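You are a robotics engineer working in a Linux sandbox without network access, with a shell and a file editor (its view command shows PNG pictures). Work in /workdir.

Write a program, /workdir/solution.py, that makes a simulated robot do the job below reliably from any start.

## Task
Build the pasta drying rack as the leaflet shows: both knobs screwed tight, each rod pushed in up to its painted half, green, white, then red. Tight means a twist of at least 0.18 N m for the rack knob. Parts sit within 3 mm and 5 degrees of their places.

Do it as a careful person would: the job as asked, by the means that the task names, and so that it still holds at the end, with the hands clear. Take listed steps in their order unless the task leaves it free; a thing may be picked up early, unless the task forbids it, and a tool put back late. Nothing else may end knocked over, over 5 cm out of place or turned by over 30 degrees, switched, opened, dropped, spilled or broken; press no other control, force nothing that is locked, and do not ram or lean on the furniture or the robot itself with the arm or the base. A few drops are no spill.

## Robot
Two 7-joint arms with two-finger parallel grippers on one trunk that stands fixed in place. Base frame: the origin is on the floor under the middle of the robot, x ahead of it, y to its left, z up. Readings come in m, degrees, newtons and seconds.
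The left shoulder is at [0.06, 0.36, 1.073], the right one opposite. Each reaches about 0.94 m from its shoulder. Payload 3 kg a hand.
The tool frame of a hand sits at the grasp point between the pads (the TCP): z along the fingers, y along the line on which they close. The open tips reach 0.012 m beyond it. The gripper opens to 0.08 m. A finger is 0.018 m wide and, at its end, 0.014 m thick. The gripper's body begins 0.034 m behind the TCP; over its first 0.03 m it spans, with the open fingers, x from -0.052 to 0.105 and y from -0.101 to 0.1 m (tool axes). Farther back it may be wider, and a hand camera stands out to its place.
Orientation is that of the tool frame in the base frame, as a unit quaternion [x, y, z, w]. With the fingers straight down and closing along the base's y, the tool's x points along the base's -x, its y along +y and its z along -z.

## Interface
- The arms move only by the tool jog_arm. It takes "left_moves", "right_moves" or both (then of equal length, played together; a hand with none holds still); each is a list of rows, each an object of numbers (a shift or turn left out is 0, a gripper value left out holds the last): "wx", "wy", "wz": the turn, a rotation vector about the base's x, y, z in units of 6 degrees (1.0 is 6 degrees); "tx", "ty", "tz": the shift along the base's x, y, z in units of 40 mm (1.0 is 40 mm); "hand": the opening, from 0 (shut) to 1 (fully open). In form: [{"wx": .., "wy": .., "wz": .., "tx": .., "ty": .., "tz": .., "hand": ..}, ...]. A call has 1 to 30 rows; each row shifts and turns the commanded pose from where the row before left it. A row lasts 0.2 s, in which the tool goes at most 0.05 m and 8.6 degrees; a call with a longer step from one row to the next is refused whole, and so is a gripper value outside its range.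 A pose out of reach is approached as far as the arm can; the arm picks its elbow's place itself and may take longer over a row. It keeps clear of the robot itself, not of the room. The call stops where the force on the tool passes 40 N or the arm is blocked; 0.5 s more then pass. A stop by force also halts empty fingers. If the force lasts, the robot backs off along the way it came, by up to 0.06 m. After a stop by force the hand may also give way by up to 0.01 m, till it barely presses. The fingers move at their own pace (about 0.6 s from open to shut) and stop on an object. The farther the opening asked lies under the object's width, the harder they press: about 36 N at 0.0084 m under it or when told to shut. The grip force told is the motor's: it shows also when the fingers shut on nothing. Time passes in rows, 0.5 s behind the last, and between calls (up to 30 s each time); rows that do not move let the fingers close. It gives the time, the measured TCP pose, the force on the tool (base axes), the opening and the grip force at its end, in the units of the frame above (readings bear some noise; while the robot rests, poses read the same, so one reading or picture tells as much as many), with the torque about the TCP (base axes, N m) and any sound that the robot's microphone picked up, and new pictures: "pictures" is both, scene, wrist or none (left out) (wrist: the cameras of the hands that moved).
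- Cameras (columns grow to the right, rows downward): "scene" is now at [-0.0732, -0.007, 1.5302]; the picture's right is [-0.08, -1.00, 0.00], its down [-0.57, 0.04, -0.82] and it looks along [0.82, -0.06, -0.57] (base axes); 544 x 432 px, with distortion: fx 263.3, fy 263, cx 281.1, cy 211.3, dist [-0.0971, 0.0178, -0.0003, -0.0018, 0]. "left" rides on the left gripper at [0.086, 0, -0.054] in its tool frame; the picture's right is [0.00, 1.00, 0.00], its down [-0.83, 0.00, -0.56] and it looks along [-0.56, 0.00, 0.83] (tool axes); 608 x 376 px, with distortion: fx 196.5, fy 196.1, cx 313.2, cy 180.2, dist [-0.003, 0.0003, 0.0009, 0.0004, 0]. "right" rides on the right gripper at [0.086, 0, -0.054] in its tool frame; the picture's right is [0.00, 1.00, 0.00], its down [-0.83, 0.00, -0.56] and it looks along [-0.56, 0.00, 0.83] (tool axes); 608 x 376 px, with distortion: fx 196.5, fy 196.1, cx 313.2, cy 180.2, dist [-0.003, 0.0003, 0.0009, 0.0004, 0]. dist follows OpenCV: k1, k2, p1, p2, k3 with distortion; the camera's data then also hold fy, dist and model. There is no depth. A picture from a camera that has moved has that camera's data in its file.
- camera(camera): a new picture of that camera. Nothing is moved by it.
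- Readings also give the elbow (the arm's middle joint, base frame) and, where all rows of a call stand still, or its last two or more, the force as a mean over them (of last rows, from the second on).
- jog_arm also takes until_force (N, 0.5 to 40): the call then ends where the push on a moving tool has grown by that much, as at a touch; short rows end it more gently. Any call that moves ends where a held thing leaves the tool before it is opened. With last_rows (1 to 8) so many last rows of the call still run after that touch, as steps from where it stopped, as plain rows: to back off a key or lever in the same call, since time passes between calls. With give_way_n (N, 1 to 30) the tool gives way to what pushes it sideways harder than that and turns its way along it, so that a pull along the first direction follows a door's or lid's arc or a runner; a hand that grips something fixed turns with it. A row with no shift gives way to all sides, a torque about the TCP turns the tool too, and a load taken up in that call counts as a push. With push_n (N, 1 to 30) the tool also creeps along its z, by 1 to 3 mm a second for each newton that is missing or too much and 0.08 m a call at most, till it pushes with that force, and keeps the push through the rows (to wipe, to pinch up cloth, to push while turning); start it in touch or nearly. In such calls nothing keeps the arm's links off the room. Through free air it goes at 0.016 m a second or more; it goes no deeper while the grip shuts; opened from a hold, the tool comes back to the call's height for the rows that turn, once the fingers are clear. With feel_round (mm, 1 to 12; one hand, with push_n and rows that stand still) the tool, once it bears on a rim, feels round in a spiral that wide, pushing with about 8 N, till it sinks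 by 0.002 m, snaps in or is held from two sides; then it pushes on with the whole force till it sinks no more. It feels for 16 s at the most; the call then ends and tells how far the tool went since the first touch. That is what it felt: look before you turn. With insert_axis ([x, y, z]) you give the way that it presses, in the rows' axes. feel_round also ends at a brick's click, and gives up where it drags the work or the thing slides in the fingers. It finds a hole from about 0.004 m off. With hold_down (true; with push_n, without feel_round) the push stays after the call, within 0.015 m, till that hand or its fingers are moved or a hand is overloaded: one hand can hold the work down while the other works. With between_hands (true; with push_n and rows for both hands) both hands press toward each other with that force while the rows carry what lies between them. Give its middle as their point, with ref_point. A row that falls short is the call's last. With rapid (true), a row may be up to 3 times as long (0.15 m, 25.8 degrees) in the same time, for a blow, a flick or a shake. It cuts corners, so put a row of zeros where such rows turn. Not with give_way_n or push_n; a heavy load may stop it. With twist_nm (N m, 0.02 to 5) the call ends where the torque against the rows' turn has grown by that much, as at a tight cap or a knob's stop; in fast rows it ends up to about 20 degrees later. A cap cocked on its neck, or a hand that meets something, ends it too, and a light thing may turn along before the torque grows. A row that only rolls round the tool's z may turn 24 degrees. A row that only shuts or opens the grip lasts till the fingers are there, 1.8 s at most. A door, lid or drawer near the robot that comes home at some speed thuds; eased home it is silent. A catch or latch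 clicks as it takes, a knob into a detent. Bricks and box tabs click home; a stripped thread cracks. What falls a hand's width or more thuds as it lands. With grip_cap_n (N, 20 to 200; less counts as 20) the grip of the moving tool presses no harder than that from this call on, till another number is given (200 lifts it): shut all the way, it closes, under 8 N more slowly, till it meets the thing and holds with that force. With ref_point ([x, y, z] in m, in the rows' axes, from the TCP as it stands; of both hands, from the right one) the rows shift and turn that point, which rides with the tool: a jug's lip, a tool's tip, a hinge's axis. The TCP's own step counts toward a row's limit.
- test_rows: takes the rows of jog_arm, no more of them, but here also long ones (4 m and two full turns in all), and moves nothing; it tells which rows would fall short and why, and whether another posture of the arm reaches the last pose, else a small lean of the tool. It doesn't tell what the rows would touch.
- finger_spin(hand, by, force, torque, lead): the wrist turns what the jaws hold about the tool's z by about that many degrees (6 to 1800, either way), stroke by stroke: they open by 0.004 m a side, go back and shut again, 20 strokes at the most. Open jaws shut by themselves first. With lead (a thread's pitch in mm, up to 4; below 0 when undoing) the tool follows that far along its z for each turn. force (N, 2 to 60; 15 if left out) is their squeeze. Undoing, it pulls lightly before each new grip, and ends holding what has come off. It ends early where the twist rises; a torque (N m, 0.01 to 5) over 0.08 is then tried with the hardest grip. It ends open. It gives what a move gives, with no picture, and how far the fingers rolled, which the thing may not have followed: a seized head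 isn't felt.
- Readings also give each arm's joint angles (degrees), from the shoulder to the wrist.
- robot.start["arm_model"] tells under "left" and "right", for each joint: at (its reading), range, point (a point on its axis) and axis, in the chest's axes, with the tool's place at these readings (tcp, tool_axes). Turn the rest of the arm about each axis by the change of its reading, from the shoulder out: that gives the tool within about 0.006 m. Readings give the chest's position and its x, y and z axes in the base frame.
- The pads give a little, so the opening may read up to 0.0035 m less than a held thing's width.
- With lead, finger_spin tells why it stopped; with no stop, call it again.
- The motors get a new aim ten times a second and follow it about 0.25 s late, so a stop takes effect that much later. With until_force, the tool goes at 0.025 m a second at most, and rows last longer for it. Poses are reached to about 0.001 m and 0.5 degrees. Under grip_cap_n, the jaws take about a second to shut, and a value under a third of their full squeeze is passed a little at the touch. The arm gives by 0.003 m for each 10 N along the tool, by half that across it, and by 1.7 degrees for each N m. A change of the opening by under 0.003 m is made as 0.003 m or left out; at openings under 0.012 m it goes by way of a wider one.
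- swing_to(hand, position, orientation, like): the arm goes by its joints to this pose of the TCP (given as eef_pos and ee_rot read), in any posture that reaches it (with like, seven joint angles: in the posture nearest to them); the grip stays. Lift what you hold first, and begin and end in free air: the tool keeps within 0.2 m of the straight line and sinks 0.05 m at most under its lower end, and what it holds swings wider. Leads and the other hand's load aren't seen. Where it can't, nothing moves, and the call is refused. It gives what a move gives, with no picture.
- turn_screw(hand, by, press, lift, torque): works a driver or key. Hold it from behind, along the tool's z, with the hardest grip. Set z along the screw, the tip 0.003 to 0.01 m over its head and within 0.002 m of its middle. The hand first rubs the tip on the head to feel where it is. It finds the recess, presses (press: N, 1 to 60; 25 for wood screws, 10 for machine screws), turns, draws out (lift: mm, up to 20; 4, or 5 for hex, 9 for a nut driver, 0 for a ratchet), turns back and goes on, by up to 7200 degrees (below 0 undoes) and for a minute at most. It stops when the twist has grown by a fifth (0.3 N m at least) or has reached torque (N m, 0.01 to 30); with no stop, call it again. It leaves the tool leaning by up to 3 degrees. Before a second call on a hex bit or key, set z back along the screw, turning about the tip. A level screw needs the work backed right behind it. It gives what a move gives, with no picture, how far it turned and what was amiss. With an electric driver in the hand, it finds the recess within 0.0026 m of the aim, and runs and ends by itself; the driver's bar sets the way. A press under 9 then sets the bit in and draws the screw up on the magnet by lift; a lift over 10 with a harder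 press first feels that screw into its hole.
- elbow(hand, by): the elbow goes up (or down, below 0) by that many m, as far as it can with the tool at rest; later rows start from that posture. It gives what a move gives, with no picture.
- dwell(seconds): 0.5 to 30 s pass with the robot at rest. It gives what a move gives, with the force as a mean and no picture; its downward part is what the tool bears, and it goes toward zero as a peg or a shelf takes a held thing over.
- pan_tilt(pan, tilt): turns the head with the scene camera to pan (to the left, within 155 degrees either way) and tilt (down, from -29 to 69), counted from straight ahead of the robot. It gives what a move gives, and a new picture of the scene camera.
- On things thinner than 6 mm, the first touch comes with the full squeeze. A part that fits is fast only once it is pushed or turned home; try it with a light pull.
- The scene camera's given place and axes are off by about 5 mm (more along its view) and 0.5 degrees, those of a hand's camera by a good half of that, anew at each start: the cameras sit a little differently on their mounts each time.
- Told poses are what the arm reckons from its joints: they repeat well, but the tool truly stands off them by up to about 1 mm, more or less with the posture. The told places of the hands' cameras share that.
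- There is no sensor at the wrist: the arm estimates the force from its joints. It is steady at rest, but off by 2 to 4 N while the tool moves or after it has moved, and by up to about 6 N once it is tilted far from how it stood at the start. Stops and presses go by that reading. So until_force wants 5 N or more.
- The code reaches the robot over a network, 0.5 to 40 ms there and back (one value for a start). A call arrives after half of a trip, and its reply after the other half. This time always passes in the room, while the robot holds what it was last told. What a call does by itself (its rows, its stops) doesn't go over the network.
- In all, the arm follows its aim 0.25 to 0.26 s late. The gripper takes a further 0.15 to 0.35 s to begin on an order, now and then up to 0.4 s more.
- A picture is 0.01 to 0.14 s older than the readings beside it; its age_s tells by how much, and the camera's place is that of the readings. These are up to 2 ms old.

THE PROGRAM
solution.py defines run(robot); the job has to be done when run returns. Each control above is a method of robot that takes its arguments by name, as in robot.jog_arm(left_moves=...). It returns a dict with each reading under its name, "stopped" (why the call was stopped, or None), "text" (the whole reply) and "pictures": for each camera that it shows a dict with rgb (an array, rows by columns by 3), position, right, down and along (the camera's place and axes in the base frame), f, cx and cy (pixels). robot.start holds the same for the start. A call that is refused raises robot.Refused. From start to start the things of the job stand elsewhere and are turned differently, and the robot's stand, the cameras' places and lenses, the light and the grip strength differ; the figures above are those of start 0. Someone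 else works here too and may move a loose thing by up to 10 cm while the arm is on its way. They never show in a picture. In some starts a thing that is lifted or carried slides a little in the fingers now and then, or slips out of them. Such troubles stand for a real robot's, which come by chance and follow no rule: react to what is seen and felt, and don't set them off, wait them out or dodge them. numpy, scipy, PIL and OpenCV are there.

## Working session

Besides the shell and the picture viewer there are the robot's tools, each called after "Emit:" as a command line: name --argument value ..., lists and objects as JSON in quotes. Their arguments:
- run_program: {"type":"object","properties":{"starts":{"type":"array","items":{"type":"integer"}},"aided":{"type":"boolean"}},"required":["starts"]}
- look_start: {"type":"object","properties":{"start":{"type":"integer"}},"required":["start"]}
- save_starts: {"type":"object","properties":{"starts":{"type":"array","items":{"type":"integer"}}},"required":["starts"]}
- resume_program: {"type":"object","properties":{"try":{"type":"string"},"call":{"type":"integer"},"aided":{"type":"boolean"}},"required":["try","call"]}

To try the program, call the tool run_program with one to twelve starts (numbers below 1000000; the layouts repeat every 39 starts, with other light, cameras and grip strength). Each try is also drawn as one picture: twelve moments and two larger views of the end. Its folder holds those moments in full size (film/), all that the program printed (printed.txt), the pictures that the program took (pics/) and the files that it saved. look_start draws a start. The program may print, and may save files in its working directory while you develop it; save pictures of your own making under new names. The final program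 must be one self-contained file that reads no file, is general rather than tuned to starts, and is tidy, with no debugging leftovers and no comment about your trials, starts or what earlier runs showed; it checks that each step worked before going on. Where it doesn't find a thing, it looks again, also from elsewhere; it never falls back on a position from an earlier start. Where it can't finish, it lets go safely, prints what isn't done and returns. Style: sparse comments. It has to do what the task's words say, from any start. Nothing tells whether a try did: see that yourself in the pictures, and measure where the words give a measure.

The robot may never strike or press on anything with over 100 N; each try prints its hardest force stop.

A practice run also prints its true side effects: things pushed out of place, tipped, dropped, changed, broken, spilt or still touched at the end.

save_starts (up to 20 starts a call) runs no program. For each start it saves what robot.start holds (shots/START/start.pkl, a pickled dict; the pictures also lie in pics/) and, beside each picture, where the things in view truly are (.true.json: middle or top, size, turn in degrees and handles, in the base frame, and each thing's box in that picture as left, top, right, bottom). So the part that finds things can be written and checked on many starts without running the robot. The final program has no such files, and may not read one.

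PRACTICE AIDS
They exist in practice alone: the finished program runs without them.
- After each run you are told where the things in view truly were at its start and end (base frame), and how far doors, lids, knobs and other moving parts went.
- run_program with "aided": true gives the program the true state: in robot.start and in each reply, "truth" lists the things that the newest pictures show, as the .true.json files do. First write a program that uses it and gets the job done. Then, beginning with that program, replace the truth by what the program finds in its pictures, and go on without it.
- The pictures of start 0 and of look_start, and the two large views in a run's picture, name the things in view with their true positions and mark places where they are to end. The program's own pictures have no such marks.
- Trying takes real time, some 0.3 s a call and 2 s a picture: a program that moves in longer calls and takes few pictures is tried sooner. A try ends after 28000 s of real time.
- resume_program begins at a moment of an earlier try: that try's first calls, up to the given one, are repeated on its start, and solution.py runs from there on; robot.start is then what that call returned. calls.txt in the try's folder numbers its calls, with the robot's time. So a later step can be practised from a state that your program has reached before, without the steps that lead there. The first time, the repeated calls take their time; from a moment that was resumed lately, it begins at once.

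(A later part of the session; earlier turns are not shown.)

Emit:
run_program --starts '[234,237,241,244,247,250,253,256,259,263,266,268]' --aided true

```text
start 234: the program ran to its end; ended at 570 s after 261 calls; force stops 0; side effects: none; picture: runs/029_start234/film.png
truly, at the start (base frame, m): rack post middle [0.739, 0.298, 0.89], turned -90.0 degrees; rack post middle [0.811, 0.298, 0.89], turned -90.0 degrees; rack rail middle [0.682, 0.033, 0.797], turned -90.0 degrees; green drying rod middle [0.715, -0.21, 0.79], turned -91.0 degrees; green drying rod middle [0.712, -0.352, 0.79], turned -91.0 degrees; white drying rod middle [0.715, -0.174, 0.79], turned -91.0 degrees; white drying rod middle [0.713, -0.282, 0.79], turned -91.0 degrees; white drying rod middle [0.712, -0.39, 0.79], turned -91.0 degrees; red drying rod middle [0.714, -0.246, 0.79], turned -91.0 degrees; red drying rod middle [0.713, -0.318, 0.79], turned -91.0 degrees; rack knob middle [0.66, 0.378, 0.807], turned -90.0 degrees; rack knob middle [0.66, 0.298, 0.807], turned -90.0 degrees; rod board middle [0.713, -0.281, 0.774], turned -91.0 degrees; rail board middle [0.682, 0.033, 0.771], turned -90.0 degrees; post board middle [0.735, 0.353, 0.783], turned -90.0 degrees; pasta rack base middle [0.82, 0.033, 0.779], turned -90.0 degrees
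truly, at the end (base frame, m): rack post middle [0.82, -0.107, 0.881], turned -90.0 degrees; rack post middle [0.821, 0.173, 0.881], turned -90.0 degrees; rack rail middle [0.732, 0.032, 0.78], turned -90.0 degrees; green drying rod middle [0.715, -0.21, 0.79], turned -91.0 degrees; green drying rod middle [0.712, -0.352, 0.79], turned -91.0 degrees; white drying rod middle [0.715, -0.174, 0.79], turned -91.0 degrees; white drying rod middle [0.713, -0.282, 0.79], turned -91.0 degrees; white drying rod middle [0.712, -0.39, 0.79], turned -91.0 degrees; red drying rod middle [0.714, -0.246, 0.79], turned -91.0 degrees; red drying rod middle [0.713, -0.318, 0.79], turned -91.0 degrees; rack knob middle [0.66, 0.378, 0.807], turned -90.0 degrees; rack knob middle [0.66, 0.298, 0.807], turned -90.0 degrees; post board middle [0.735, 0.353, 0.783], turned -90.0 degrees
Trouble: let go on purpose: post
Trouble: let go on purpose: rail
Trouble: a part slipped out of the fingers
Trouble: a part lies where it cannot be taken
Trouble: a part lies where it cannot be taken
Trouble: a part lies where it cannot be taken
Trouble: a part lies where it cannot be taken
GAVE UP rail

start 237: the program ran to its end; ended at 1494 s after 912 calls; force stops 0; side effects: none; picture: runs/029_start237/film.png
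truly, at the start (base frame, m): rack post middle [0.739, 0.398, 0.89], turned -90.0 degrees; rack post middle [0.811, 0.398, 0.89], turned -90.0 degrees; rack rail middle [0.682, 0.133, 0.797], turned -90.0 degrees; green drying rod middle [0.731, -0.107, 0.79], turned -90.0 degrees; green drying rod middle [0.731, -0.249, 0.79], turned -90.0 degrees; white drying rod middle [0.731, -0.071, 0.79], turned -90.0 degrees; white drying rod middle [0.731, -0.179, 0.79], turned -90.0 degrees; white drying rod middle [0.731, -0.287, 0.79], turned -90.0 degrees; red drying rod middle [0.731, -0.143, 0.79], turned -90.0 degrees; red drying rod middle [0.731, -0.215, 0.79], turned -90.0 degrees; rack knob middle [0.66, 0.478, 0.807], turned -90.0 degrees; rack knob middle [0.66, 0.398, 0.807], turned -90.0 degrees; rail board middle [0.682, 0.133, 0.771], turned -90.0 degrees; pasta rack base middle [0.82, 0.133, 0.779], turned -90.0 degrees; post board middle [0.735, 0.453, 0.783], turned -90.0 degrees; rod board middle [0.731, -0.178, 0.774], turned -90.0 degrees
truly, at the end (base frame, m): rack post middle [0.82, -0.008, 0.881], turned -90.0 degrees; rack post middle [0.821, 0.272, 0.881], turned -90.0 degrees; rack rail middle [0.821, 0.132, 0.973], turned 90.0 degrees; green drying rod middle [0.82, 0.238, 0.973], turned -90.0 degrees; green drying rod middle [0.82, 0.202, 0.973], turned -90.0 degrees; white drying rod middle [0.82, 0.167, 0.973], turned -89.0 degrees; white drying rod middle [0.82, 0.132, 0.973], turned -89.0 degrees; white drying rod middle [0.82, 0.097, 0.973], turned -90.0 degrees; red drying rod middle [0.82, 0.063, 0.973], turned -90.0 degrees; red drying rod middle [0.597, -0.148, 0.782], turned -76.0 degrees; rack knob middle [0.66, 0.478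, 0.807], turned -90.0 degrees; rack knob middle [0.821, 0.272, 1.009], turned -129.0 degrees; post board middle [0.735, 0.453, 0.783], turned -90.0 degrees
Trouble: let go on purpose: post
Trouble: let go on purpose: rail
Trouble: let go on purpose: knob
Trouble: let go on purpose: green
Trouble: let go on purpose: red
Trouble: the right hand met something
Trouble: the right hand met something
Trouble: the right hand met something
Trouble: a part is not where it was
Trouble: the right hand met something
GAVE UP rod 7

start 241: the program ran to its end; ended at 1661 s after 942 calls; force stops 0; side effects: rack rod3 on the floor; picture: runs/029_start241/film.png
truly, at the start (base frame, m): rack post middle [0.789, 0.298, 0.89], turned -90.0 degrees; rack post middle [0.861, 0.298, 0.89], turned -90.0 degrees; rack rail middle [0.732, 0.033, 0.797], turned -90.0 degrees; green drying rod middle [0.808, -0.21, 0.79], turned -89.0 degrees; green drying rod middle [0.809, -0.351, 0.79], turned -89.0 degrees; white drying rod middle [0.807, -0.174, 0.79], turned -89.0 degrees; white drying rod middle [0.808, -0.282, 0.79], turned -89.0 degrees; white drying rod middle [0.81, -0.39, 0.79], turned -89.0 degrees; red drying rod middle [0.808, -0.246, 0.79], turned -89.0 degrees; red drying rod middle [0.809, -0.318, 0.79], turned -89.0 degrees; rack knob middle [0.71, 0.378, 0.807], turned -90.0 degrees; rack knob middle [0.71, 0.298, 0.807], turned -90.0 degrees; rail board middle [0.732, 0.033, 0.771], turned -90.0 degrees; post board middle [0.785, 0.353, 0.783], turned -90.0 degrees; pasta rack base middle [0.87, 0.033, 0.779], turned -90.0 degrees; rod board middle [0.808, -0.281, 0.774], turned -89.0 degrees
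truly, at the end (base frame, m): rack post middle [0.832, -0.107, 0.881], turned 1.0 degrees; rack post middle [0.827, 0.173, 0.881], turned -89.0 degrees; rack rail middle [0.83, 0.033, 0.973], turned -89.0 degrees; green drying rod middle [0.826, 0.138, 0.973], turned -88.0 degrees; green drying rod middle [0.623, 0.049, 0.773], turned -92.0 degrees; white drying rod middle [0.828, 0.068, 0.973], turned -91.0 degrees; white drying rod middle [0.216, -0.25, 0.008], turned 78.0 degrees; white drying rod middle [0.83, -0.002, 0.973], turned -90.0 degrees; red drying rod middle [0.83, -0.037, 0.973], turned -89.0 degrees; red drying rod middle [0.832, -0.072, 0.973], turned -89.0 degrees; rack knob middle [0.71, 0.378, 0.807], turned -90.0 degrees; rack knob middle [0.827, 0.173, 1.009], turned -104.0 degrees
Trouble: let go on purpose: post
Trouble: let go on purpose: rail
Trouble: let go on purpose: green
Trouble: a part is lost
Trouble: a part is lost
Trouble: a part is lost
Trouble: a part is lost
Trouble: a part is lost
GAVE UP rod 2
Trouble: let go on purpose: white
Trouble: a part is lost
Trouble: a part is lost
Trouble: a part is lost
Trouble: a part is lost
Trouble: a part is lost
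GAVE UP rod 4

start 244: the program ran to its end; ended at 396 s after 181 calls; force stops 0; side effects: none; picture: runs/029_start244/film.png
truly, at the start (base frame, m): rack post middle [0.739, 0.398, 0.89], turned -90.0 degrees; rack post middle [0.811, 0.398, 0.89], turned -90.0 degrees; rack rail middle [0.682, 0.133, 0.797], turned -90.0 degrees; green drying rod middle [0.735, -0.116, 0.79], turned -90.0 degrees; green drying rod middle [0.735, -0.258, 0.79], turned -90.0 degrees; white drying rod middle [0.735, -0.08, 0.79], turned -90.0 degrees; white drying rod middle [0.735, -0.188, 0.79], turned -90.0 degrees; white drying rod middle [0.735, -0.296, 0.79], turned -90.0 degrees; red drying rod middle [0.735, -0.152, 0.79], turned -90.0 degrees; red drying rod middle [0.735, -0.224, 0.79], turned -90.0 degrees; rack knob middle [0.66, 0.478, 0.807], turned -90.0 degrees; rack knob middle [0.66, 0.398, 0.807], turned -90.0 degrees; rod board middle [0.735, -0.187, 0.774], turned -90.0 degrees; rail board middle [0.682, 0.133, 0.771], turned -90.0 degrees; pasta rack base middle [0.82, 0.133, 0.779], turned -90.0 degrees
truly, at the end (base frame, m): rack post middle [0.735, 0.087, 0.772], turned -92.0 degrees; rack post middle [0.811, 0.398, 0.89], turned -90.0 degrees; rack rail middle [0.681, 0.133, 0.797], turned -90.0 degrees; green drying rod middle [0.735, -0.116, 0.79], turned -90.0 degrees; green drying rod middle [0.735, -0.258, 0.79], turned -90.0 degrees; white drying rod middle [0.735, -0.08, 0.79], turned -90.0 degrees; white drying rod middle [0.735, -0.188, 0.79], turned -90.0 degrees; white drying rod middle [0.735, -0.296, 0.79], turned -90.0 degrees; red drying rod middle [0.735, -0.152, 0.79], turned -90.0 degrees;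 red drying rod middle [0.735, -0.224, 0.79], turned -90.0 degrees; rack knob middle [0.66, 0.478, 0.807], turned -90.0 degrees; rack knob middle [0.66, 0.398, 0.807], turned -90.0 degrees; post board middle [0.735, 0.453, 0.783], turned -90.0 degrees
Trouble: let go on purpose: post
Trouble: a part lies where it cannot be taken
Trouble: a part lies where it cannot be taken
Trouble: a part lies where it cannot be taken
Trouble: a part lies where it cannot be taken
Trouble: a part lies where it cannot be taken
GAVE UP right post

start 247: the program ran to its end; ended at 219 s after 121 calls; force stops 0; side effects: none; picture: runs/029_start247/film.png
truly, at the start (base frame, m): rack post middle [0.724, 0.445, 0.89], turned -88.0 degrees; rack post middle [0.796, 0.446, 0.89], turned -88.0 degrees; rack rail middle [0.682, 0.183, 0.797], turned -90.0 degrees; green drying rod middle [0.735, -0.066, 0.79], turned -90.0 degrees; green drying rod middle [0.735, -0.208, 0.79], turned -90.0 degrees; white drying rod middle [0.735, -0.03, 0.79], turned -90.0 degrees; white drying rod middle [0.735, -0.138, 0.79], turned -90.0 degrees; white drying rod middle [0.735, -0.246, 0.79], turned -90.0 degrees; red drying rod middle [0.735, -0.102, 0.79], turned -90.0 degrees; red drying rod middle [0.735, -0.174, 0.79], turned -90.0 degrees; rack knob middle [0.643, 0.522, 0.807], turned -88.0 degrees; rack knob middle [0.645, 0.442, 0.807], turned -88.0 degrees; rod board middle [0.735, -0.137, 0.774], turned -90.0 degrees; rail board middle [0.682, 0.183, 0.771], turned -90.0 degrees
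truly, at the end (base frame, m): rack post middle [0.733, 0.089, 0.775], turned -90.0 degrees; rack post middle [0.796, 0.446, 0.89], turned -88.0 degrees; rack rail middle [0.682, 0.183, 0.797], turned -90.0 degrees; green drying rod middle [0.735, -0.066, 0.79], turned -90.0 degrees; green drying rod middle [0.735, -0.208, 0.79], turned -90.0 degrees; white drying rod middle [0.728, -0.028, 0.79], turned -90.0 degrees; white drying rod middle [0.735, -0.138, 0.79], turned -90.0 degrees; white drying rod middle [0.735, -0.246, 0.79], turned -90.0 degrees; red drying rod middle [0.735, -0.102, 0.79], turned -90.0 degrees; red drying rod middle [0.735, -0.174, 0.79], turned -90.0 degrees; rack knob middle [0.643, 0.522, 0.807], turned -88.0 degrees; rack knob middle [0.645, 0.442, 0.807], turned -88.0 degrees; post board middle [0.718, 0.499, 0.783], turned -88.0 degrees
Trouble: let go on purpose: post
Trouble: a part lies where it cannot be taken
Trouble: a part lies where it cannot be taken
Trouble: a part lies where it cannot be taken
Trouble: a part lies where it cannot be taken
Trouble: a part lies where it cannot be taken
GAVE UP right post

start 250: the program ran to its end; ended at 777 s after 348 calls; force stops 0; side effects: none; picture: runs/029_start250/film.png
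truly, at the start (base frame, m): rack post middle [0.789, 0.448, 0.89], turned -90.0 degrees; rack post middle [0.861, 0.448, 0.89], turned -90.0 degrees; rack rail middle [0.732, 0.183, 0.797], turned -90.0 degrees; green drying rod middle [0.767, -0.06, 0.79], turned -92.0 degrees; green drying rod middle [0.762, -0.202, 0.79], turned -92.0 degrees; white drying rod middle [0.768, -0.024, 0.79], turned -92.0 degrees; white drying rod middle [0.764, -0.132, 0.79], turned -92.0 degrees; white drying rod middle [0.761, -0.24, 0.79], turned -92.0 degrees; red drying rod middle [0.765, -0.096, 0.79], turned -92.0 degrees; red drying rod middle [0.763, -0.168, 0.79], turned -92.0 degrees; rack knob middle [0.71, 0.528, 0.807], turned -90.0 degrees; rack knob middle [0.71, 0.448, 0.807], turned -90.0 degrees; rod board middle [0.764, -0.131, 0.774], turned -92.0 degrees; rail board middle [0.732, 0.183, 0.771], turned -90.0 degrees; post board middle [0.785, 0.503, 0.783], turned -90.0 degrees
truly, at the end (base frame, m): rack post middle [0.859, 0.043, 0.881], turned -90.0 degrees; rack post middle [0.859, 0.323, 0.881], turned -90.0 degrees; rack rail middle [0.777, 0.263, 0.79], turned 90.0 degrees; green drying rod middle [0.767, -0.06, 0.79], turned -92.0 degrees; green drying rod middle [0.762, -0.202, 0.79], turned -92.0 degrees; white drying rod middle [0.768, -0.024, 0.79], turned -92.0 degrees; white drying rod middle [0.764, -0.132, 0.79], turned -92.0 degrees; white drying rod middle [0.761, -0.24, 0.79], turned -92.0 degrees; red drying rod middle [0.765, -0.096, 0.79], turned -92.0 degrees; red drying rod middle [0.763, -0.168, 0.79], turned -92.0 degrees; rack knob middle [0.71, 0.528, 0.807], turned -90.0 degrees; rack knob middle [0.71, 0.448, 0.807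], turned -90.0 degrees; post board middle [0.785, 0.503, 0.783], turned -90.0 degrees
Trouble: let go on purpose: post
Trouble: let go on purpose: rail
Trouble: a part lies where it cannot be taken
Trouble: a part lies where it cannot be taken
Trouble: a part lies where it cannot be taken
Trouble: a part lies where it cannot be taken
Trouble: a part lies where it cannot be taken
GAVE UP rail

start 253: the program ran to its end; ended at 450 s after 178 calls; force stops 0; side effects: none; picture: runs/029_start253/film.png
truly, at the start (base frame, m): rack post middle [0.739, 0.498, 0.89], turned -90.0 degrees; rack post middle [0.811, 0.498, 0.89], turned -90.0 degrees; rack rail middle [0.682, 0.233, 0.797], turned -90.0 degrees; green drying rod middle [0.735, -0.016, 0.79], turned -90.0 degrees; green drying rod middle [0.735, -0.158, 0.79], turned -90.0 degrees; white drying rod middle [0.735, 0.02, 0.79], turned -90.0 degrees; white drying rod middle [0.735, -0.088, 0.79], turned -90.0 degrees; white drying rod middle [0.735, -0.196, 0.79], turned -90.0 degrees; red drying rod middle [0.735, -0.052, 0.79], turned -90.0 degrees; red drying rod middle [0.735, -0.124, 0.79], turned -90.0 degrees; rack knob middle [0.66, 0.578, 0.807], turned -90.0 degrees; rack knob middle [0.66, 0.498, 0.807], turned -90.0 degrees; rail board middle [0.682, 0.233, 0.771], turned -90.0 degrees; rod board middle [0.735, -0.087, 0.774], turned -90.0 degrees; pasta rack base middle [0.82, 0.233, 0.779], turned -90.0 degrees; post board middle [0.735, 0.553, 0.783], turned -90.0 degrees
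truly, at the end (base frame, m): rack post middle [0.876, 0.038, 0.786], turned -109.0 degrees; rack post middle [0.811, 0.498, 0.89], turned -90.0 degrees; rack rail middle [0.682, 0.233, 0.797], turned -90.0 degrees; green drying rod middle [0.735, -0.017, 0.79], turned -90.0 degrees; green drying rod middle [0.735, -0.158, 0.79], turned -90.0 degrees; white drying rod middle [0.735, 0.021, 0.79], turned -91.0 degrees; white drying rod middle [0.735, -0.089, 0.79], turned -90.0 degrees; white drying rod middle [0.735, -0.197, 0.79], turned -90.0 degrees; red drying rod middle [0.735, -0.053, 0.79], turned -90.0 degrees; red drying rod middle [0.735, -0.125, 0.79], turned -90.0 degrees; rack knob middle [0.66, 0.578, 0.807], turned -90.0 degrees; rack knob middle [0.66, 0.498, 0.807], turned -90.0 degrees; post board middle [0.735, 0.553, 0.783], turned -90.0 degrees
Trouble: let go on purpose: post
Trouble: a part lies where it cannot be taken
Trouble: a part lies where it cannot be taken
Trouble: a part lies where it cannot be taken
Trouble: a part lies where it cannot be taken
Trouble: a part lies where it cannot be taken
GAVE UP right post

start 256: the program ran to its end; ended at 1472 s after 774 calls; force stops 0; side effects: none; picture: runs/029_start256/film.png
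truly, at the start (base frame, m): rack post middle [0.739, 0.398, 0.89], turned -90.0 degrees; rack post middle [0.811, 0.398, 0.89], turned -90.0 degrees; rack rail middle [0.682, 0.133, 0.797], turned -90.0 degrees; green drying rod middle [0.735, -0.116, 0.79], turned -90.0 degrees; green drying rod middle [0.735, -0.258, 0.79], turned -90.0 degrees; white drying rod middle [0.735, -0.08, 0.79], turned -90.0 degrees; white drying rod middle [0.735, -0.188, 0.79], turned -90.0 degrees; white drying rod middle [0.735, -0.296, 0.79], turned -90.0 degrees; red drying rod middle [0.735, -0.152, 0.79], turned -90.0 degrees; red drying rod middle [0.735, -0.224, 0.79], turned -90.0 degrees; rack knob middle [0.66, 0.478, 0.807], turned -90.0 degrees; rack knob middle [0.66, 0.398, 0.807], turned -90.0 degrees; rod board middle [0.735, -0.187, 0.774], turned -90.0 degrees; rail board middle [0.682, 0.133, 0.771], turned -90.0 degrees
truly, at the end (base frame, m): rack post middle [0.82, -0.007, 0.881], turned -90.0 degrees; rack post middle [0.82, 0.273, 0.881], turned -90.0 degrees; rack rail middle [0.82, 0.132, 0.973], turned -90.0 degrees; green drying rod middle [0.819, 0.237, 0.973], turned -89.0 degrees; green drying rod middle [0.819, 0.202, 0.973], turned -90.0 degrees; white drying rod middle [0.819, 0.167, 0.973], turned -90.0 degrees; white drying rod middle [0.819, 0.132, 0.973], turned -89.0 degrees; white drying rod middle [0.819, 0.097, 0.973], turned -90.0 degrees; red drying rod middle [0.82, 0.062, 0.973], turned 86.0 degrees; red drying rod middle [0.82, 0.027, 0.973], turned -88.0 degrees; rack knob middle [0.82, -0.007, 1.009], turned 65.0 degrees; rack knob middle [0.66, 0.398, 0.807], turned -90.0 degrees; post board middle [0.735, 0.453, 0.783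], turned -90.0 degrees
Trouble: let go on purpose: post
Trouble: let go on purpose: rail
Trouble: the grip missed
Trouble: let go on purpose: knob
Trouble: the left arm fell short
Trouble: let go on purpose: red
Trouble: let go on purpose: red

start 259: the program ran to its end; ended at 1600 s after 865 calls; force stops 0; side effects: none; picture: runs/029_start259/film.png
truly, at the start (base frame, m): rack post middle [0.789, 0.398, 0.89], turned -90.0 degrees; rack post middle [0.861, 0.398, 0.89], turned -90.0 degrees; rack rail middle [0.732, 0.133, 0.797], turned -90.0 degrees; green drying rod middle [0.785, -0.116, 0.79], turned -90.0 degrees; green drying rod middle [0.785, -0.258, 0.79], turned -90.0 degrees; white drying rod middle [0.785, -0.08, 0.79], turned -90.0 degrees; white drying rod middle [0.785, -0.188, 0.79], turned -90.0 degrees; white drying rod middle [0.785, -0.296, 0.79], turned -90.0 degrees; red drying rod middle [0.785, -0.152, 0.79], turned -90.0 degrees; red drying rod middle [0.785, -0.224, 0.79], turned -90.0 degrees; rack knob middle [0.71, 0.478, 0.807], turned -90.0 degrees; rack knob middle [0.71, 0.398, 0.807], turned -90.0 degrees; rail board middle [0.732, 0.133, 0.771], turned -90.0 degrees; post board middle [0.785, 0.453, 0.783], turned -90.0 degrees
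truly, at the end (base frame, m): rack post middle [0.849, -0.007, 0.881], turned -89.0 degrees; rack post middle [0.845, 0.273, 0.881], turned -89.0 degrees; rack rail middle [0.847, 0.133, 0.973], turned -89.0 degrees; green drying rod middle [0.843, 0.238, 0.973], turned -89.0 degrees; green drying rod middle [0.845, 0.203, 0.973], turned -88.0 degrees; white drying rod middle [0.845, 0.168, 0.973], turned -87.0 degrees; white drying rod middle [0.846, 0.133, 0.973], turned -89.0 degrees; white drying rod middle [0.847, 0.098, 0.973], turned 81.0 degrees; red drying rod middle [0.848, 0.063, 0.973], turned -89.0 degrees; red drying rod middle [0.651, -0.224, 0.782], turned -89.0 degrees; rack knob middle [0.71, 0.478, 0.807], turned -90.0 degrees; rack knob middle [0.845, 0.273, 1.009], turned 177.0 degrees; post board middle [0.785, 0.453, 0.783], turned -90.0 degrees
Trouble: let go on purpose: post
Trouble: let go on purpose: rail
Trouble: let go on purpose: knob
Trouble: let go on purpose: white
Trouble: let go on purpose: red
Trouble: a part is lost
Trouble: the right hand met something
Trouble: the right hand met something
Trouble: the right hand met something
Trouble: a part is lost
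GAVE UP rod 7

start 263: the program ran to its end; ended at 2362 s after 1304 calls; force stops 0; side effects: none; picture: runs/029_start263/film.png
truly, at the start (base frame, m): rack post middle [0.739, 0.398, 0.89], turned -90.0 degrees; rack post middle [0.811, 0.398, 0.89], turned -90.0 degrees; rack rail middle [0.682, 0.133, 0.797], turned -90.0 degrees; green drying rod middle [0.735, -0.116, 0.79], turned -90.0 degrees; green drying rod middle [0.735, -0.258, 0.79], turned -90.0 degrees; white drying rod middle [0.735, -0.08, 0.79], turned -90.0 degrees; white drying rod middle [0.735, -0.188, 0.79], turned -90.0 degrees; white drying rod middle [0.735, -0.296, 0.79], turned -90.0 degrees; red drying rod middle [0.735, -0.152, 0.79], turned -90.0 degrees; red drying rod middle [0.735, -0.224, 0.79], turned -90.0 degrees; rack knob middle [0.66, 0.478, 0.807], turned -90.0 degrees; rack knob middle [0.66, 0.398, 0.807], turned -90.0 degrees; rail board middle [0.682, 0.133, 0.771], turned -90.0 degrees; post board middle [0.735, 0.453, 0.783], turned -90.0 degrees; pasta rack base middle [0.82, 0.133, 0.779], turned -90.0 degrees; rod board middle [0.735, -0.187, 0.774], turned -90.0 degrees
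truly, at the end (base frame, m): rack post middle [0.822, -0.008, 0.881], turned 90.0 degrees; rack post middle [0.822, 0.272, 0.881], turned -90.0 degrees; rack rail middle [0.822, 0.132, 0.974], turned 90.0 degrees; green drying rod middle [0.722, 0.239, 0.965], turned -90.0 degrees; green drying rod middle [0.82, 0.202, 0.973], turned -87.0 degrees; white drying rod middle [0.641, 0.179, 0.779], turned 116.0 degrees; white drying rod middle [0.819, 0.132, 0.973], turned -87.0 degrees; white drying rod middle [0.82, 0.097, 0.973], turned -90.0 degrees; red drying rod middle [0.82, 0.062, 0.974], turned -90.0 degrees; red drying rod middle [0.821, 0.027, 0.974], turned -91.0 degrees; rack knob middle [0.821, -0.008, 1.009], turned 153.0 degrees; rack knob middle [0.66, 0.398, 0.807], turned -90.0 degrees; post board middle [0.735, 0.453, 0.783], turned -90.0 degrees
Trouble: let go on purpose: post
Trouble: the left arm fell short
Trouble: let go on purpose: rail
Trouble: let go on purpose: knob
Trouble: the left arm fell short
Trouble: let go on purpose: green
Trouble: a part is lost
Trouble: a part is lost
Trouble: a part is lost
Trouble: a part is lost
Trouble: a part is lost
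GAVE UP rod 1
Trouble: a rod stands off the rail
Trouble: let go on purpose: white
Trouble: the left hand met something
Trouble: the left hand met something
Trouble: the left hand met something
Trouble: the left hand met something
Trouble: the left hand met something
GAVE UP rod 3
Trouble: a rod stands off the rail
Trouble: a rod stands off the rail
Trouble: a rod stands off the rail
Trouble: a rod stands off the rail
Trouble: a rod stands off the rail
Trouble: a rod stands off the rail
GAVE UP rod 4
Trouble: a rod stands off the rail
Trouble: a rod stands off the rail
Trouble: a rod stands off the rail
Trouble: a rod stands off the rail
Trouble: a rod stands off the rail
Trouble: a rod stands off the rail
GAVE UP rod 5
Trouble: a rod stands off the rail
Trouble: a rod stands off the rail
Trouble: a rod stands off the rail
Trouble: a rod stands off the rail
Trouble: a rod stands off the rail
Trouble: a rod stands off the rail
GAVE UP rod 6
Trouble: a rod stands off the rail
Trouble: a rod stands off the rail
Trouble: a rod stands off the rail
Trouble: a rod stands off the rail
Trouble: a rod stands off the rail
Trouble: a rod stands off the rail
GAVE UP rod 7

start 266: the program ran to its end; ended at 1884 s after 1060 calls; force stops 0; side effects: none; picture: runs/029_start266/film.png
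truly, at the start (base frame, m): rack post middle [0.739, 0.448, 0.89], turned -90.0 degrees; rack post middle [0.811, 0.448, 0.89], turned -90.0 degrees; rack rail middle [0.682, 0.183, 0.797], turned -90.0 degrees; green drying rod middle [0.729, -0.06, 0.79], turned -92.0 degrees; green drying rod middle [0.723, -0.201, 0.79], turned -93.0 degrees; white drying rod middle [0.731, -0.024, 0.79], turned -92.0 degrees; white drying rod middle [0.726, -0.132, 0.79], turned -92.0 degrees; white drying rod middle [0.721, -0.239, 0.79], turned -92.0 degrees; red drying rod middle [0.728, -0.096, 0.79], turned -92.0 degrees; red drying rod middle [0.725, -0.168, 0.79], turned -92.0 degrees; rack knob middle [0.66, 0.528, 0.807], turned -90.0 degrees; rack knob middle [0.66, 0.448, 0.807], turned -90.0 degrees; rail board middle [0.682, 0.183, 0.771], turned -90.0 degrees; rod board middle [0.726, -0.13, 0.774], turned -93.0 degrees; post board middle [0.735, 0.503, 0.783], turned -90.0 degrees; pasta rack base middle [0.82, 0.183, 0.779], turned -90.0 degrees
truly, at the end (base frame, m): rack post middle [0.82, 0.043, 0.881], turned -90.0 degrees; rack post middle [0.82, 0.323, 0.882], turned -90.0 degrees; rack rail middle [0.82, 0.183, 0.974], turned -90.0 degrees; green drying rod middle [0.818, 0.288, 0.973], turned -89.0 degrees; green drying rod middle [0.818, 0.253, 0.973], turned -91.0 degrees; white drying rod middle [0.819, 0.217, 0.974], turned -76.0 degrees; white drying rod middle [0.713, 0.187, 0.963], turned -89.0 degrees; white drying rod middle [0.819, 0.148, 0.974], turned -87.0 degrees; red drying rod middle [0.819, 0.112, 0.974], turned -89.0 degrees; red drying rod middle [0.82, 0.077, 0.974], turned 98.0 degrees; rack knob middle [0.82, 0.043,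 1.009], turned 115.0 degrees; rack knob middle [0.66, 0.448, 0.807], turned -90.0 degrees; post board middle [0.735, 0.503, 0.783], turned -90.0 degrees
Trouble: let go on purpose: rail
Trouble: let go on purpose: knob
Trouble: let go on purpose: white
Trouble: a part is lost
Trouble: a part is lost
Trouble: a part is lost
Trouble: a part is lost
Trouble: a part is lost
GAVE UP rod 4
Trouble: a rod stands off the rail
Trouble: a rod stands off the rail
Trouble: a rod stands off the rail
Trouble: a rod stands off the rail
Trouble: a rod stands off the rail
Trouble: a rod stands off the rail
GAVE UP rod 5
Trouble: a rod stands off the rail
Trouble: a rod stands off the rail
Trouble: a rod stands off the rail
Trouble: a rod stands off the rail
Trouble: a rod stands off the rail
Trouble: a rod stands off the rail
GAVE UP rod 6
Trouble: let go on purpose: red
Trouble: a rod stands off the rail
Trouble: a rod stands off the rail
Trouble: a rod stands off the rail
Trouble: a rod stands off the rail
Trouble: a rod stands off the rail
GAVE UP rod 7

start 268: the program ran to its end; ended at 563 s after 258 calls; force stops 0; side effects: rack post0 on the floor; picture: runs/029_start268/film.png
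truly, at the start (base frame, m): rack post middle [0.789, 0.398, 0.89], turned -90.0 degrees; rack post middle [0.861, 0.398, 0.89], turned -90.0 degrees; rack rail middle [0.732, 0.133, 0.797], turned -90.0 degrees; green drying rod middle [0.758, -0.114, 0.79], turned -90.0 degrees; green drying rod middle [0.757, -0.255, 0.79], turned -90.0 degrees; white drying rod middle [0.758, -0.078, 0.79], turned -90.0 degrees; white drying rod middle [0.758, -0.186, 0.79], turned -90.0 degrees; white drying rod middle [0.757, -0.294, 0.79], turned -90.0 degrees; red drying rod middle [0.758, -0.15, 0.79], turned -90.0 degrees; red drying rod middle [0.757, -0.222, 0.79], turned -90.0 degrees; rack knob middle [0.71, 0.478, 0.807], turned -90.0 degrees; rack knob middle [0.71, 0.398, 0.807], turned -90.0 degrees; rod board middle [0.758, -0.184, 0.774], turned -90.0 degrees; rail board middle [0.732, 0.133, 0.771], turned -90.0 degrees
truly, at the end (base frame, m): rack post middle [0.421, 0.151, 0.012], turned 11.0 degrees; rack post middle [0.861, 0.398, 0.89], turned -90.0 degrees; rack rail middle [0.731, 0.132, 0.797], turned -90.0 degrees; green drying rod middle [0.758, -0.114, 0.79], turned -90.0 degrees; green drying rod middle [0.757, -0.255, 0.79], turned -90.0 degrees; white drying rod middle [0.758, -0.078, 0.79], turned -90.0 degrees; white drying rod middle [0.758, -0.186, 0.79], turned -90.0 degrees; white drying rod middle [0.757, -0.294, 0.79], turned -90.0 degrees; red drying rod middle [0.758, -0.15, 0.79], turned -90.0 degrees; red drying rod middle [0.757, -0.222, 0.79], turned -90.0 degrees; rack knob middle [0.71, 0.478, 0.807], turned -90.0 degrees; rack knob middle [0.71, 0.398, 0.807], turned -90.0 degrees; post board middle [0.785, 0.453, 0.783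], turned -90.0 degrees
Trouble: let go on purpose: post
Trouble: a part is lost
Trouble: a part is lost
Trouble: a part is lost
Trouble: a part is lost
Trouble: a part is lost
GAVE UP right post
```

```bash
cd /workdir; for d in runs/029_*; do echo "== $d"; grep -E "^(DROP|SPOT|PLAN |GAVE|FAILED)" $d/log.txt | sed -e 's/FAILED let go on purpose.*//' -e 's/ z \[.*//' -e 's/ hold \(\[[^]]*\]\).* to / \1>/' -e 's/FAILED/F/' -e 's/SPOT [0-9]*s /S/' -e 's/ err.*//' -e 's/a part lies where it cannot be taken/NOTAKE/' -e 's/a rod stands off the rail/OFF/' | grep -v '^$' | tr '\n' ';' | sed -e 's/;DROP/\nDROP/g' | cut -c1-230; echo; done
```

```text
== runs/029_start234
DROP post at [739 298 851]
DROP rail at [790 33 1033];S2 0.99;S4 0.98;PLAN 0s left hold [0 18 0] [0.00 -0.00 -1.00] tool;F a part slipped out of the fingers;S2 0.90;S4 1.08;F NOTAKE;S2 0.89;S4 1.08;F NOTAKE;S2 0.95;S4 1.07;F NOTAKE;S2 0.96;S4 1.07;F NOTAKE;

== runs/029_start237
DROP post at [730 243 842];S2 0.87;S4 0.80;PLAN 4s left hold [-3 0 139] [0.98 0.00 0.17] tool;S2 0.76;S4 0.77;PLAN 0s left hold [0 0 140] [1.00 0.00 -0.00] tool
DROP rail at [718 132 1036];S2 0.83;S4 0.88;PLAN 0s left hold [0 18 0] [1.00 -0.00 -0.00] tool
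DROP knob at [761 271 1030];S2 0.84;S4 0.70;PLAN 3s left hold [0 0 14] [0.00 0.00 -1.00] tool
DROP green at [730 -108 830]
DROP red at [632 -135 967];S2 0.82;S4 0.81;PLAN 1s right hold [15 0 0] [-0.17 0.00 -0.98] tool;F the right hand met something;S2 0.83;S4 0.79;PLAN 1s right hold [15 0 0] [-0.17 0.00 -0.98] tool;F the right hand met something;S2 0.

== runs/029_start241
DROP post at [751 17 842];S2 0.81;S4 0.71;PLAN 2s right hold [0 0 178] [-0.87 0.00 -0.50] tool;S2 0.66;S4 0.66;PLAN 2s left hold [0 0 208] [0.77 0.00 -0.64] tool
DROP rail at [723 32 847];S2 0.93;S4 0.99;PLAN 0s left hold [0 18 0] [0.00 -0.00 -1.00] tool;F the rack or a board is not to be seen
DROP green at [647 54 1010];S2 0.13;S2 0.62;S4 0.10;S2 0.17;S2 0.09;S2 0.18;F a part is lost;S2 0.14;S2 0.10;S2 0.19;S2 0.10;S2 0.12;F a part is lost;S2 0.09;S2 0.08;S2 0.22;S2 0.09;S2 0.16;F a part is lost;S2 0.13;S2 0.19;S2 0.18
DROP white at [644 -149 975];S2 0.23;S2 0.19;S2 0.12;S2 0.15;S2 0.20;F a part is lost;S2 0.24;S2 0.18;S2 0.13;S2 0.12;S2 0.17;F a part is lost;S2 0.23;S2 0.21;S2 0.11;S2 0.17;S2 0.20;F a part is lost;S2 0.23;S2 0.18;S2 0.13;S2 0.1

== runs/029_start244
DROP post at [740 202 842];S2 0.65;S4 0.69;F NOTAKE;S2 0.65;S4 0.68;F NOTAKE;S2 0.68;S4 0.67;F NOTAKE;S2 0.63;S4 0.68;F NOTAKE;S2 0.68;S4 0.68;F NOTAKE;GAVE UP right post;

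== runs/029_start247
DROP post at [772 167 842];S2 0.57;S2 0.61;F NOTAKE;S2 0.65;S2 0.67;F NOTAKE;S2 0.62;S2 0.59;F NOTAKE;S2 0.64;S2 0.61;F NOTAKE;S2 0.66;S2 0.65;F NOTAKE;GAVE UP right post;

== runs/029_start250
DROP post at [861 448 851]
DROP rail at [819 184 1033];S2 1.09;S4 1.08;PLAN 1s left hold [0 18 0] [0.00 -0.00 -1.00] tool;S2 0.98;S4 1.02;PLAN 0s left hold [0 18 0] [0.00 0.00 -1.00] tool;S2 0.98;S4 0.98;F NOTAKE;S2 0.86;S4 0.97;F NOTAKE;S2 0.86;S4 0.96;F N

== runs/029_start253
DROP post at [805 134 842];S2 0.84;S4 0.61;F NOTAKE;S2 0.83;S4 0.60;F NOTAKE;S2 0.83;S4 0.58;F NOTAKE;S2 0.85;S4 0.59;F NOTAKE;S2 0.81;S4 0.58;F NOTAKE;GAVE UP right post;

== runs/029_start256
DROP post at [812 400 851]
DROP rail at [679 134 1039];S2 1.01;S4 1.03;PLAN 1s left hold [0 18 0] [0.00 -0.00 -1.00] tool;F the grip missed;S2 1.07;S4 1.07;PLAN 1s left hold [0 18 0] [1.00 -0.00 -0.00] tool;S2 1.08;S4 1.03;PLAN 0s left hold [0 18 0] [1.00 -
DROP knob at [697 301 1033];S2 1.01;S4 0.90;PLAN 0s left hold [0 0 14] [0.64 -0.00 0.77] tool;S2 0.90;S4 0.99;PLAN 1s left hold [0 3 16] [-0.00 -0.87 -0.50] tool;F the left arm fell short;F the left arm fell short;F the left arm f
DROP red at [637 20 1003];S2 0.89;S4 0.82;PLAN 1s right hold [-30 0 0] [0.00 0.00 -1.00] tool
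DROP red at [673 28 992];S2 0.83;S3 0.82;PLAN 1s right hold [-30 0 3] [0.00 0.00 -1.00] tool;

== runs/029_start259
DROP post at [757 329 842];S2 0.20;S2 0.80;S4 0.77;PLAN 2s left hold [0 0 208] [0.64 0.00 -0.77] tool
DROP rail at [732 131 847]
DROP knob at [766 304 1031];S2 0.24;S2 0.77;S4 0.88;PLAN 1s left hold [0 0 14] [-0.00 0.87 -0.50] tool
DROP white at [664 49 1010];S2 0.59;S4 0.59;PLAN 1s right hold [-30 0 0] [0.00 0.00 -1.00] tool
DROP red at [656 -225 940];S2 0.10;S2 0.79;S4 0.11;S2 0.13;S2 0.19;S2 0.67;S4 0.12;F a part is lost;S2 0.09;S2 0.79;S4 0.11;S2 0.17;S2 0.16;S2 0.71;S4 0.69;PLAN 1s right hold [-30 0 0] [-0.17 0.00 -0.98] tool;F the right hand met 

== runs/029_start263
DROP post at [760 120 842];S2 0.60;S4 0.81;PLAN 1s left hold [0 0 140] [0.98 0.00 -0.17] tool;F the left arm fell short;F the left arm fell short;F the left arm fell short;S2 0.74;S4 0.73;PLAN 2s left hold [0 0 208] [0.50 0.00 -0.
DROP rail at [789 132 1033];S2 1.06;S4 1.01;PLAN 0s left hold [0 18 0] [1.00 -0.00 -0.00] tool
DROP knob at [687 345 1033];S2 1.09;S4 1.03;PLAN 0s left hold [0 0 14] [0.50 -0.00 0.87] tool;S2 0.93;S4 0.90;PLAN 0s left hold [0 0 14] [-0.00 -0.87 -0.50] tool;F the left arm fell short;F the left arm fell short;F the left arm f
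DROP green at [728 237 974];S2 0.29;S2 0.25;S2 0.15;S2 0.13;S2 0.12;F a part is lost;S2 0.33;S2 0.26;S2 0.13;S2 0.17;S2 0.13;F a part is lost;S2 0.32;S2 0.26;S2 0.15;S2 0.12;S2 0.12;F a part is lost;S2 0.30;S2 0.23;S2 0.18;S2 0.13
DROP white at [639 167 1018];S2 0.61;F the left hand met something;S2 0.57;F the left hand met something;S2 0.57;F the left hand met something;S2 0.58;F the left hand met something;S2 0.57;S4 0.57;PLAN 1s left hold [-30 0 0] [0.00

== runs/029_start266
DROP rail at [680 182 943];S2 0.99;S4 1.01;PLAN 0s left hold [0 18 0] [1.00 -0.00 -0.00] tool
DROP knob at [697 350 1033];S2 0.14;S2 1.08;S4 1.03;PLAN 0s left hold [-2 0 12] [0.77 0.00 0.64] tool;S2 0.92;S4 0.88;PLAN 0s left hold [0 0 14] [0.94 0.00 -0.34] tool
DROP white at [728 182 974];S2 0.17;S2 0.21;S2 0.23;S2 0.16;S2 0.20;F a part is lost;S2 0.15;S2 0.18;S2 0.19;S2 0.12;S2 0.20;F a part is lost;S2 0.20;S2 0.21;S2 0.20;S2 0.17;S2 0.18;F a part is lost;S2 0.15;S2 0.21;S2 0.25;S2 0.13
DROP red at [654 -168 913];S2 0.81;S4 0.82;PLAN 1s right hold [-30 0 0] [0.00 0.00 -1.00] tool;F OFF;F OFF;F OFF;F OFF;F OFF;GAVE UP rod 7;

== runs/029_start268
DROP post at [774 160 842];S2 0.17;S2 0.26;S2 0.15;S2 0.16;S2 0.27;F a part is lost;S2 0.17;S2 0.26;S2 0.13;S2 0.15;S2 0.22;F a part is lost;S2 0.16;S2 0.21;S2 0.12;S2 0.12;S2 0.41;S2 0.40;F a part is lost;S2 0.13;S2 0.26;S2 0.21;
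```

```bash
cd /workdir && cat > lb.sh <<'E'
#!/bin/bash
# lb.sh run pattern nth before after [width]
n=$(grep -n "$2" runs/$1/log.txt | sed -n ${3}p | cut -d: -f1)
sed -n "$((n-$4)),$((n+$5))p" runs/$1/log.txt | grep -v "^[0-9]* look " | sed -E -e 's/stopped in row ([0-9]+) \((left|right) hand\): /STOP\1 /' -e 's/ Tz [^ ]+//' -e 's/ e \[[^]]*\] \[[^]]*\]//' -e 's/the force on the tool changed by as much as was asked.*/force/' -e 's/drop_build\///' -e 's/  +/ /g' | cut -c1-${6:-170}
E
chmod +x lb.sh; echo 256; ./lb.sh 029_start256 "fell short" 1 9 7 260; echo 263;  ./lb.sh 029_start263 "fell short" 1 6 6 260
```

```text
256
355 t786 l retrieve/lay_down [662.2 480.4 854.1] F [-0 -2 2] o30.6 q [-16 64 -11 56 40 114 29] 
 fit 0.1s 1.00 pboard d1.0 err[0.5 0.2] -0.1
 fit 0.0s 0.85 knob d0.8 err[0.7 0.7 0.6] tilt2
 fit 0.1s 0.81 knob d0.8 err[0.6 0.6 0.4] tilt2
 fit 0.0s 1.00 knob d10.3 err[-0.9 -1.5 -9.5] tilt2
358 t788 l retrieve/lay_down [664.0 483.8 858.6] F [-2 -2 1] o30.6 q [-18 67 -10 50 40 119 30] 
359 t791 l retrieve/lay_down [664.1 483.1 815.7] F [-2 -0 3] o30.6 q [-19 73 -9 45 40 118 31] 
360 t793 l retrieve/lay_down [671.8 498.7 825.1] F [-2 -2 1] o38.4 q [-26 83 6 26 30 123 39] left hand out of reach, approached as far as the arm can: row 3 (row 3: the arm is stretched; short by 0.021 m and 0.0 degrees)
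FAILED the left arm fell short
361 t794 l drop_build [671.9 498.5 825.2] F [-2 -2 1] o46.5 q [-26 83 6 26 30 123 39] 
362 t795 l drop_build [671.3 499.7 825.9] F [-2 -1 -1] o46.5 q [-26 83 6 26 30 124 39] left hand out of reach, approached as far as the arm can: row 1 (row 1: the arm is stretched; short by 0.012 m and 0.0 degrees)
FAILED the left arm fell short
363 t798 l drop_build [668.5 498.9 1058.7] F [-2 -2 -1] o46.5 q [-29 67 12 23 35 138 54] left hand out of reach, approached as far as the arm can: row 6 (row 6: the arm is stretched; short by 0.011 m and 0.0 degrees)
FAILED the left arm fell short
364 t798 r drop_build [480.3 -499.8 1100.0] F [1 -0 -1] o80.0 q [-12 -20 -6 135 -2 64 -17] 
365 t800 r drop_build [480.1 -500.2 1139.5] F [1 1 -1] o80.0 q [-12 -21 -5 130 -2 70 -17] 
263
 fit 0.1s 1.00 base d0.7 err[0.3 -0.5] 0.1
 fit 0.1s 0.98 post d3.2 err[-1.7 -0.4 0.2] 0.4
 fit 0.1s 0.99 base d2.5 err[-2.0 -0.2] 0.1; post d2.3 err[-2.4 -0.4 0.3] 0.3
90 t180 l set_post/put_down [805.8 -6.8 968.0] F [-3 2 -3] o24.0 q [-116 -82 127 58 108 -21 -42] left hand out of reach, approached as far as the arm can: row 7 (row 7: the arm would meet the other arm; short by 0.012 m and 0.0 degrees)
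FAILED the left arm fell short
91 t181 l drop_build [805.8 -6.8 967.9] F [-3 2 -3] o24.0 q [-116 -82 127 58 108 -21 -42] left hand out of reach, approached as far as the arm can: row 1 (row 1: the arm would meet the other arm; short by 0.017 m and 0.0 degrees)
FAILED the left arm fell short
92 t182 l drop_build [805.7 -6.9 967.9] F [-3 2 -3] o24.0 q [-116 -82 127 58 108 -21 -42] left hand out of reach, approached as far as the arm can: row 1 (row 1: the arm would meet the other arm; short by 0.034 m and 0.0 degrees)
FAILED the left arm fell short
93 t183 r drop_build [690.2 -188.3 1007.5] F [1 -2 0] o80.0 q [5 14 9 117 35 31 -70] 
94 t184 r drop_build [678.3 -204.7 1041.5] F [-0 -0 1] o80.0 q [4 9 8 119 34 35 -69] 
```

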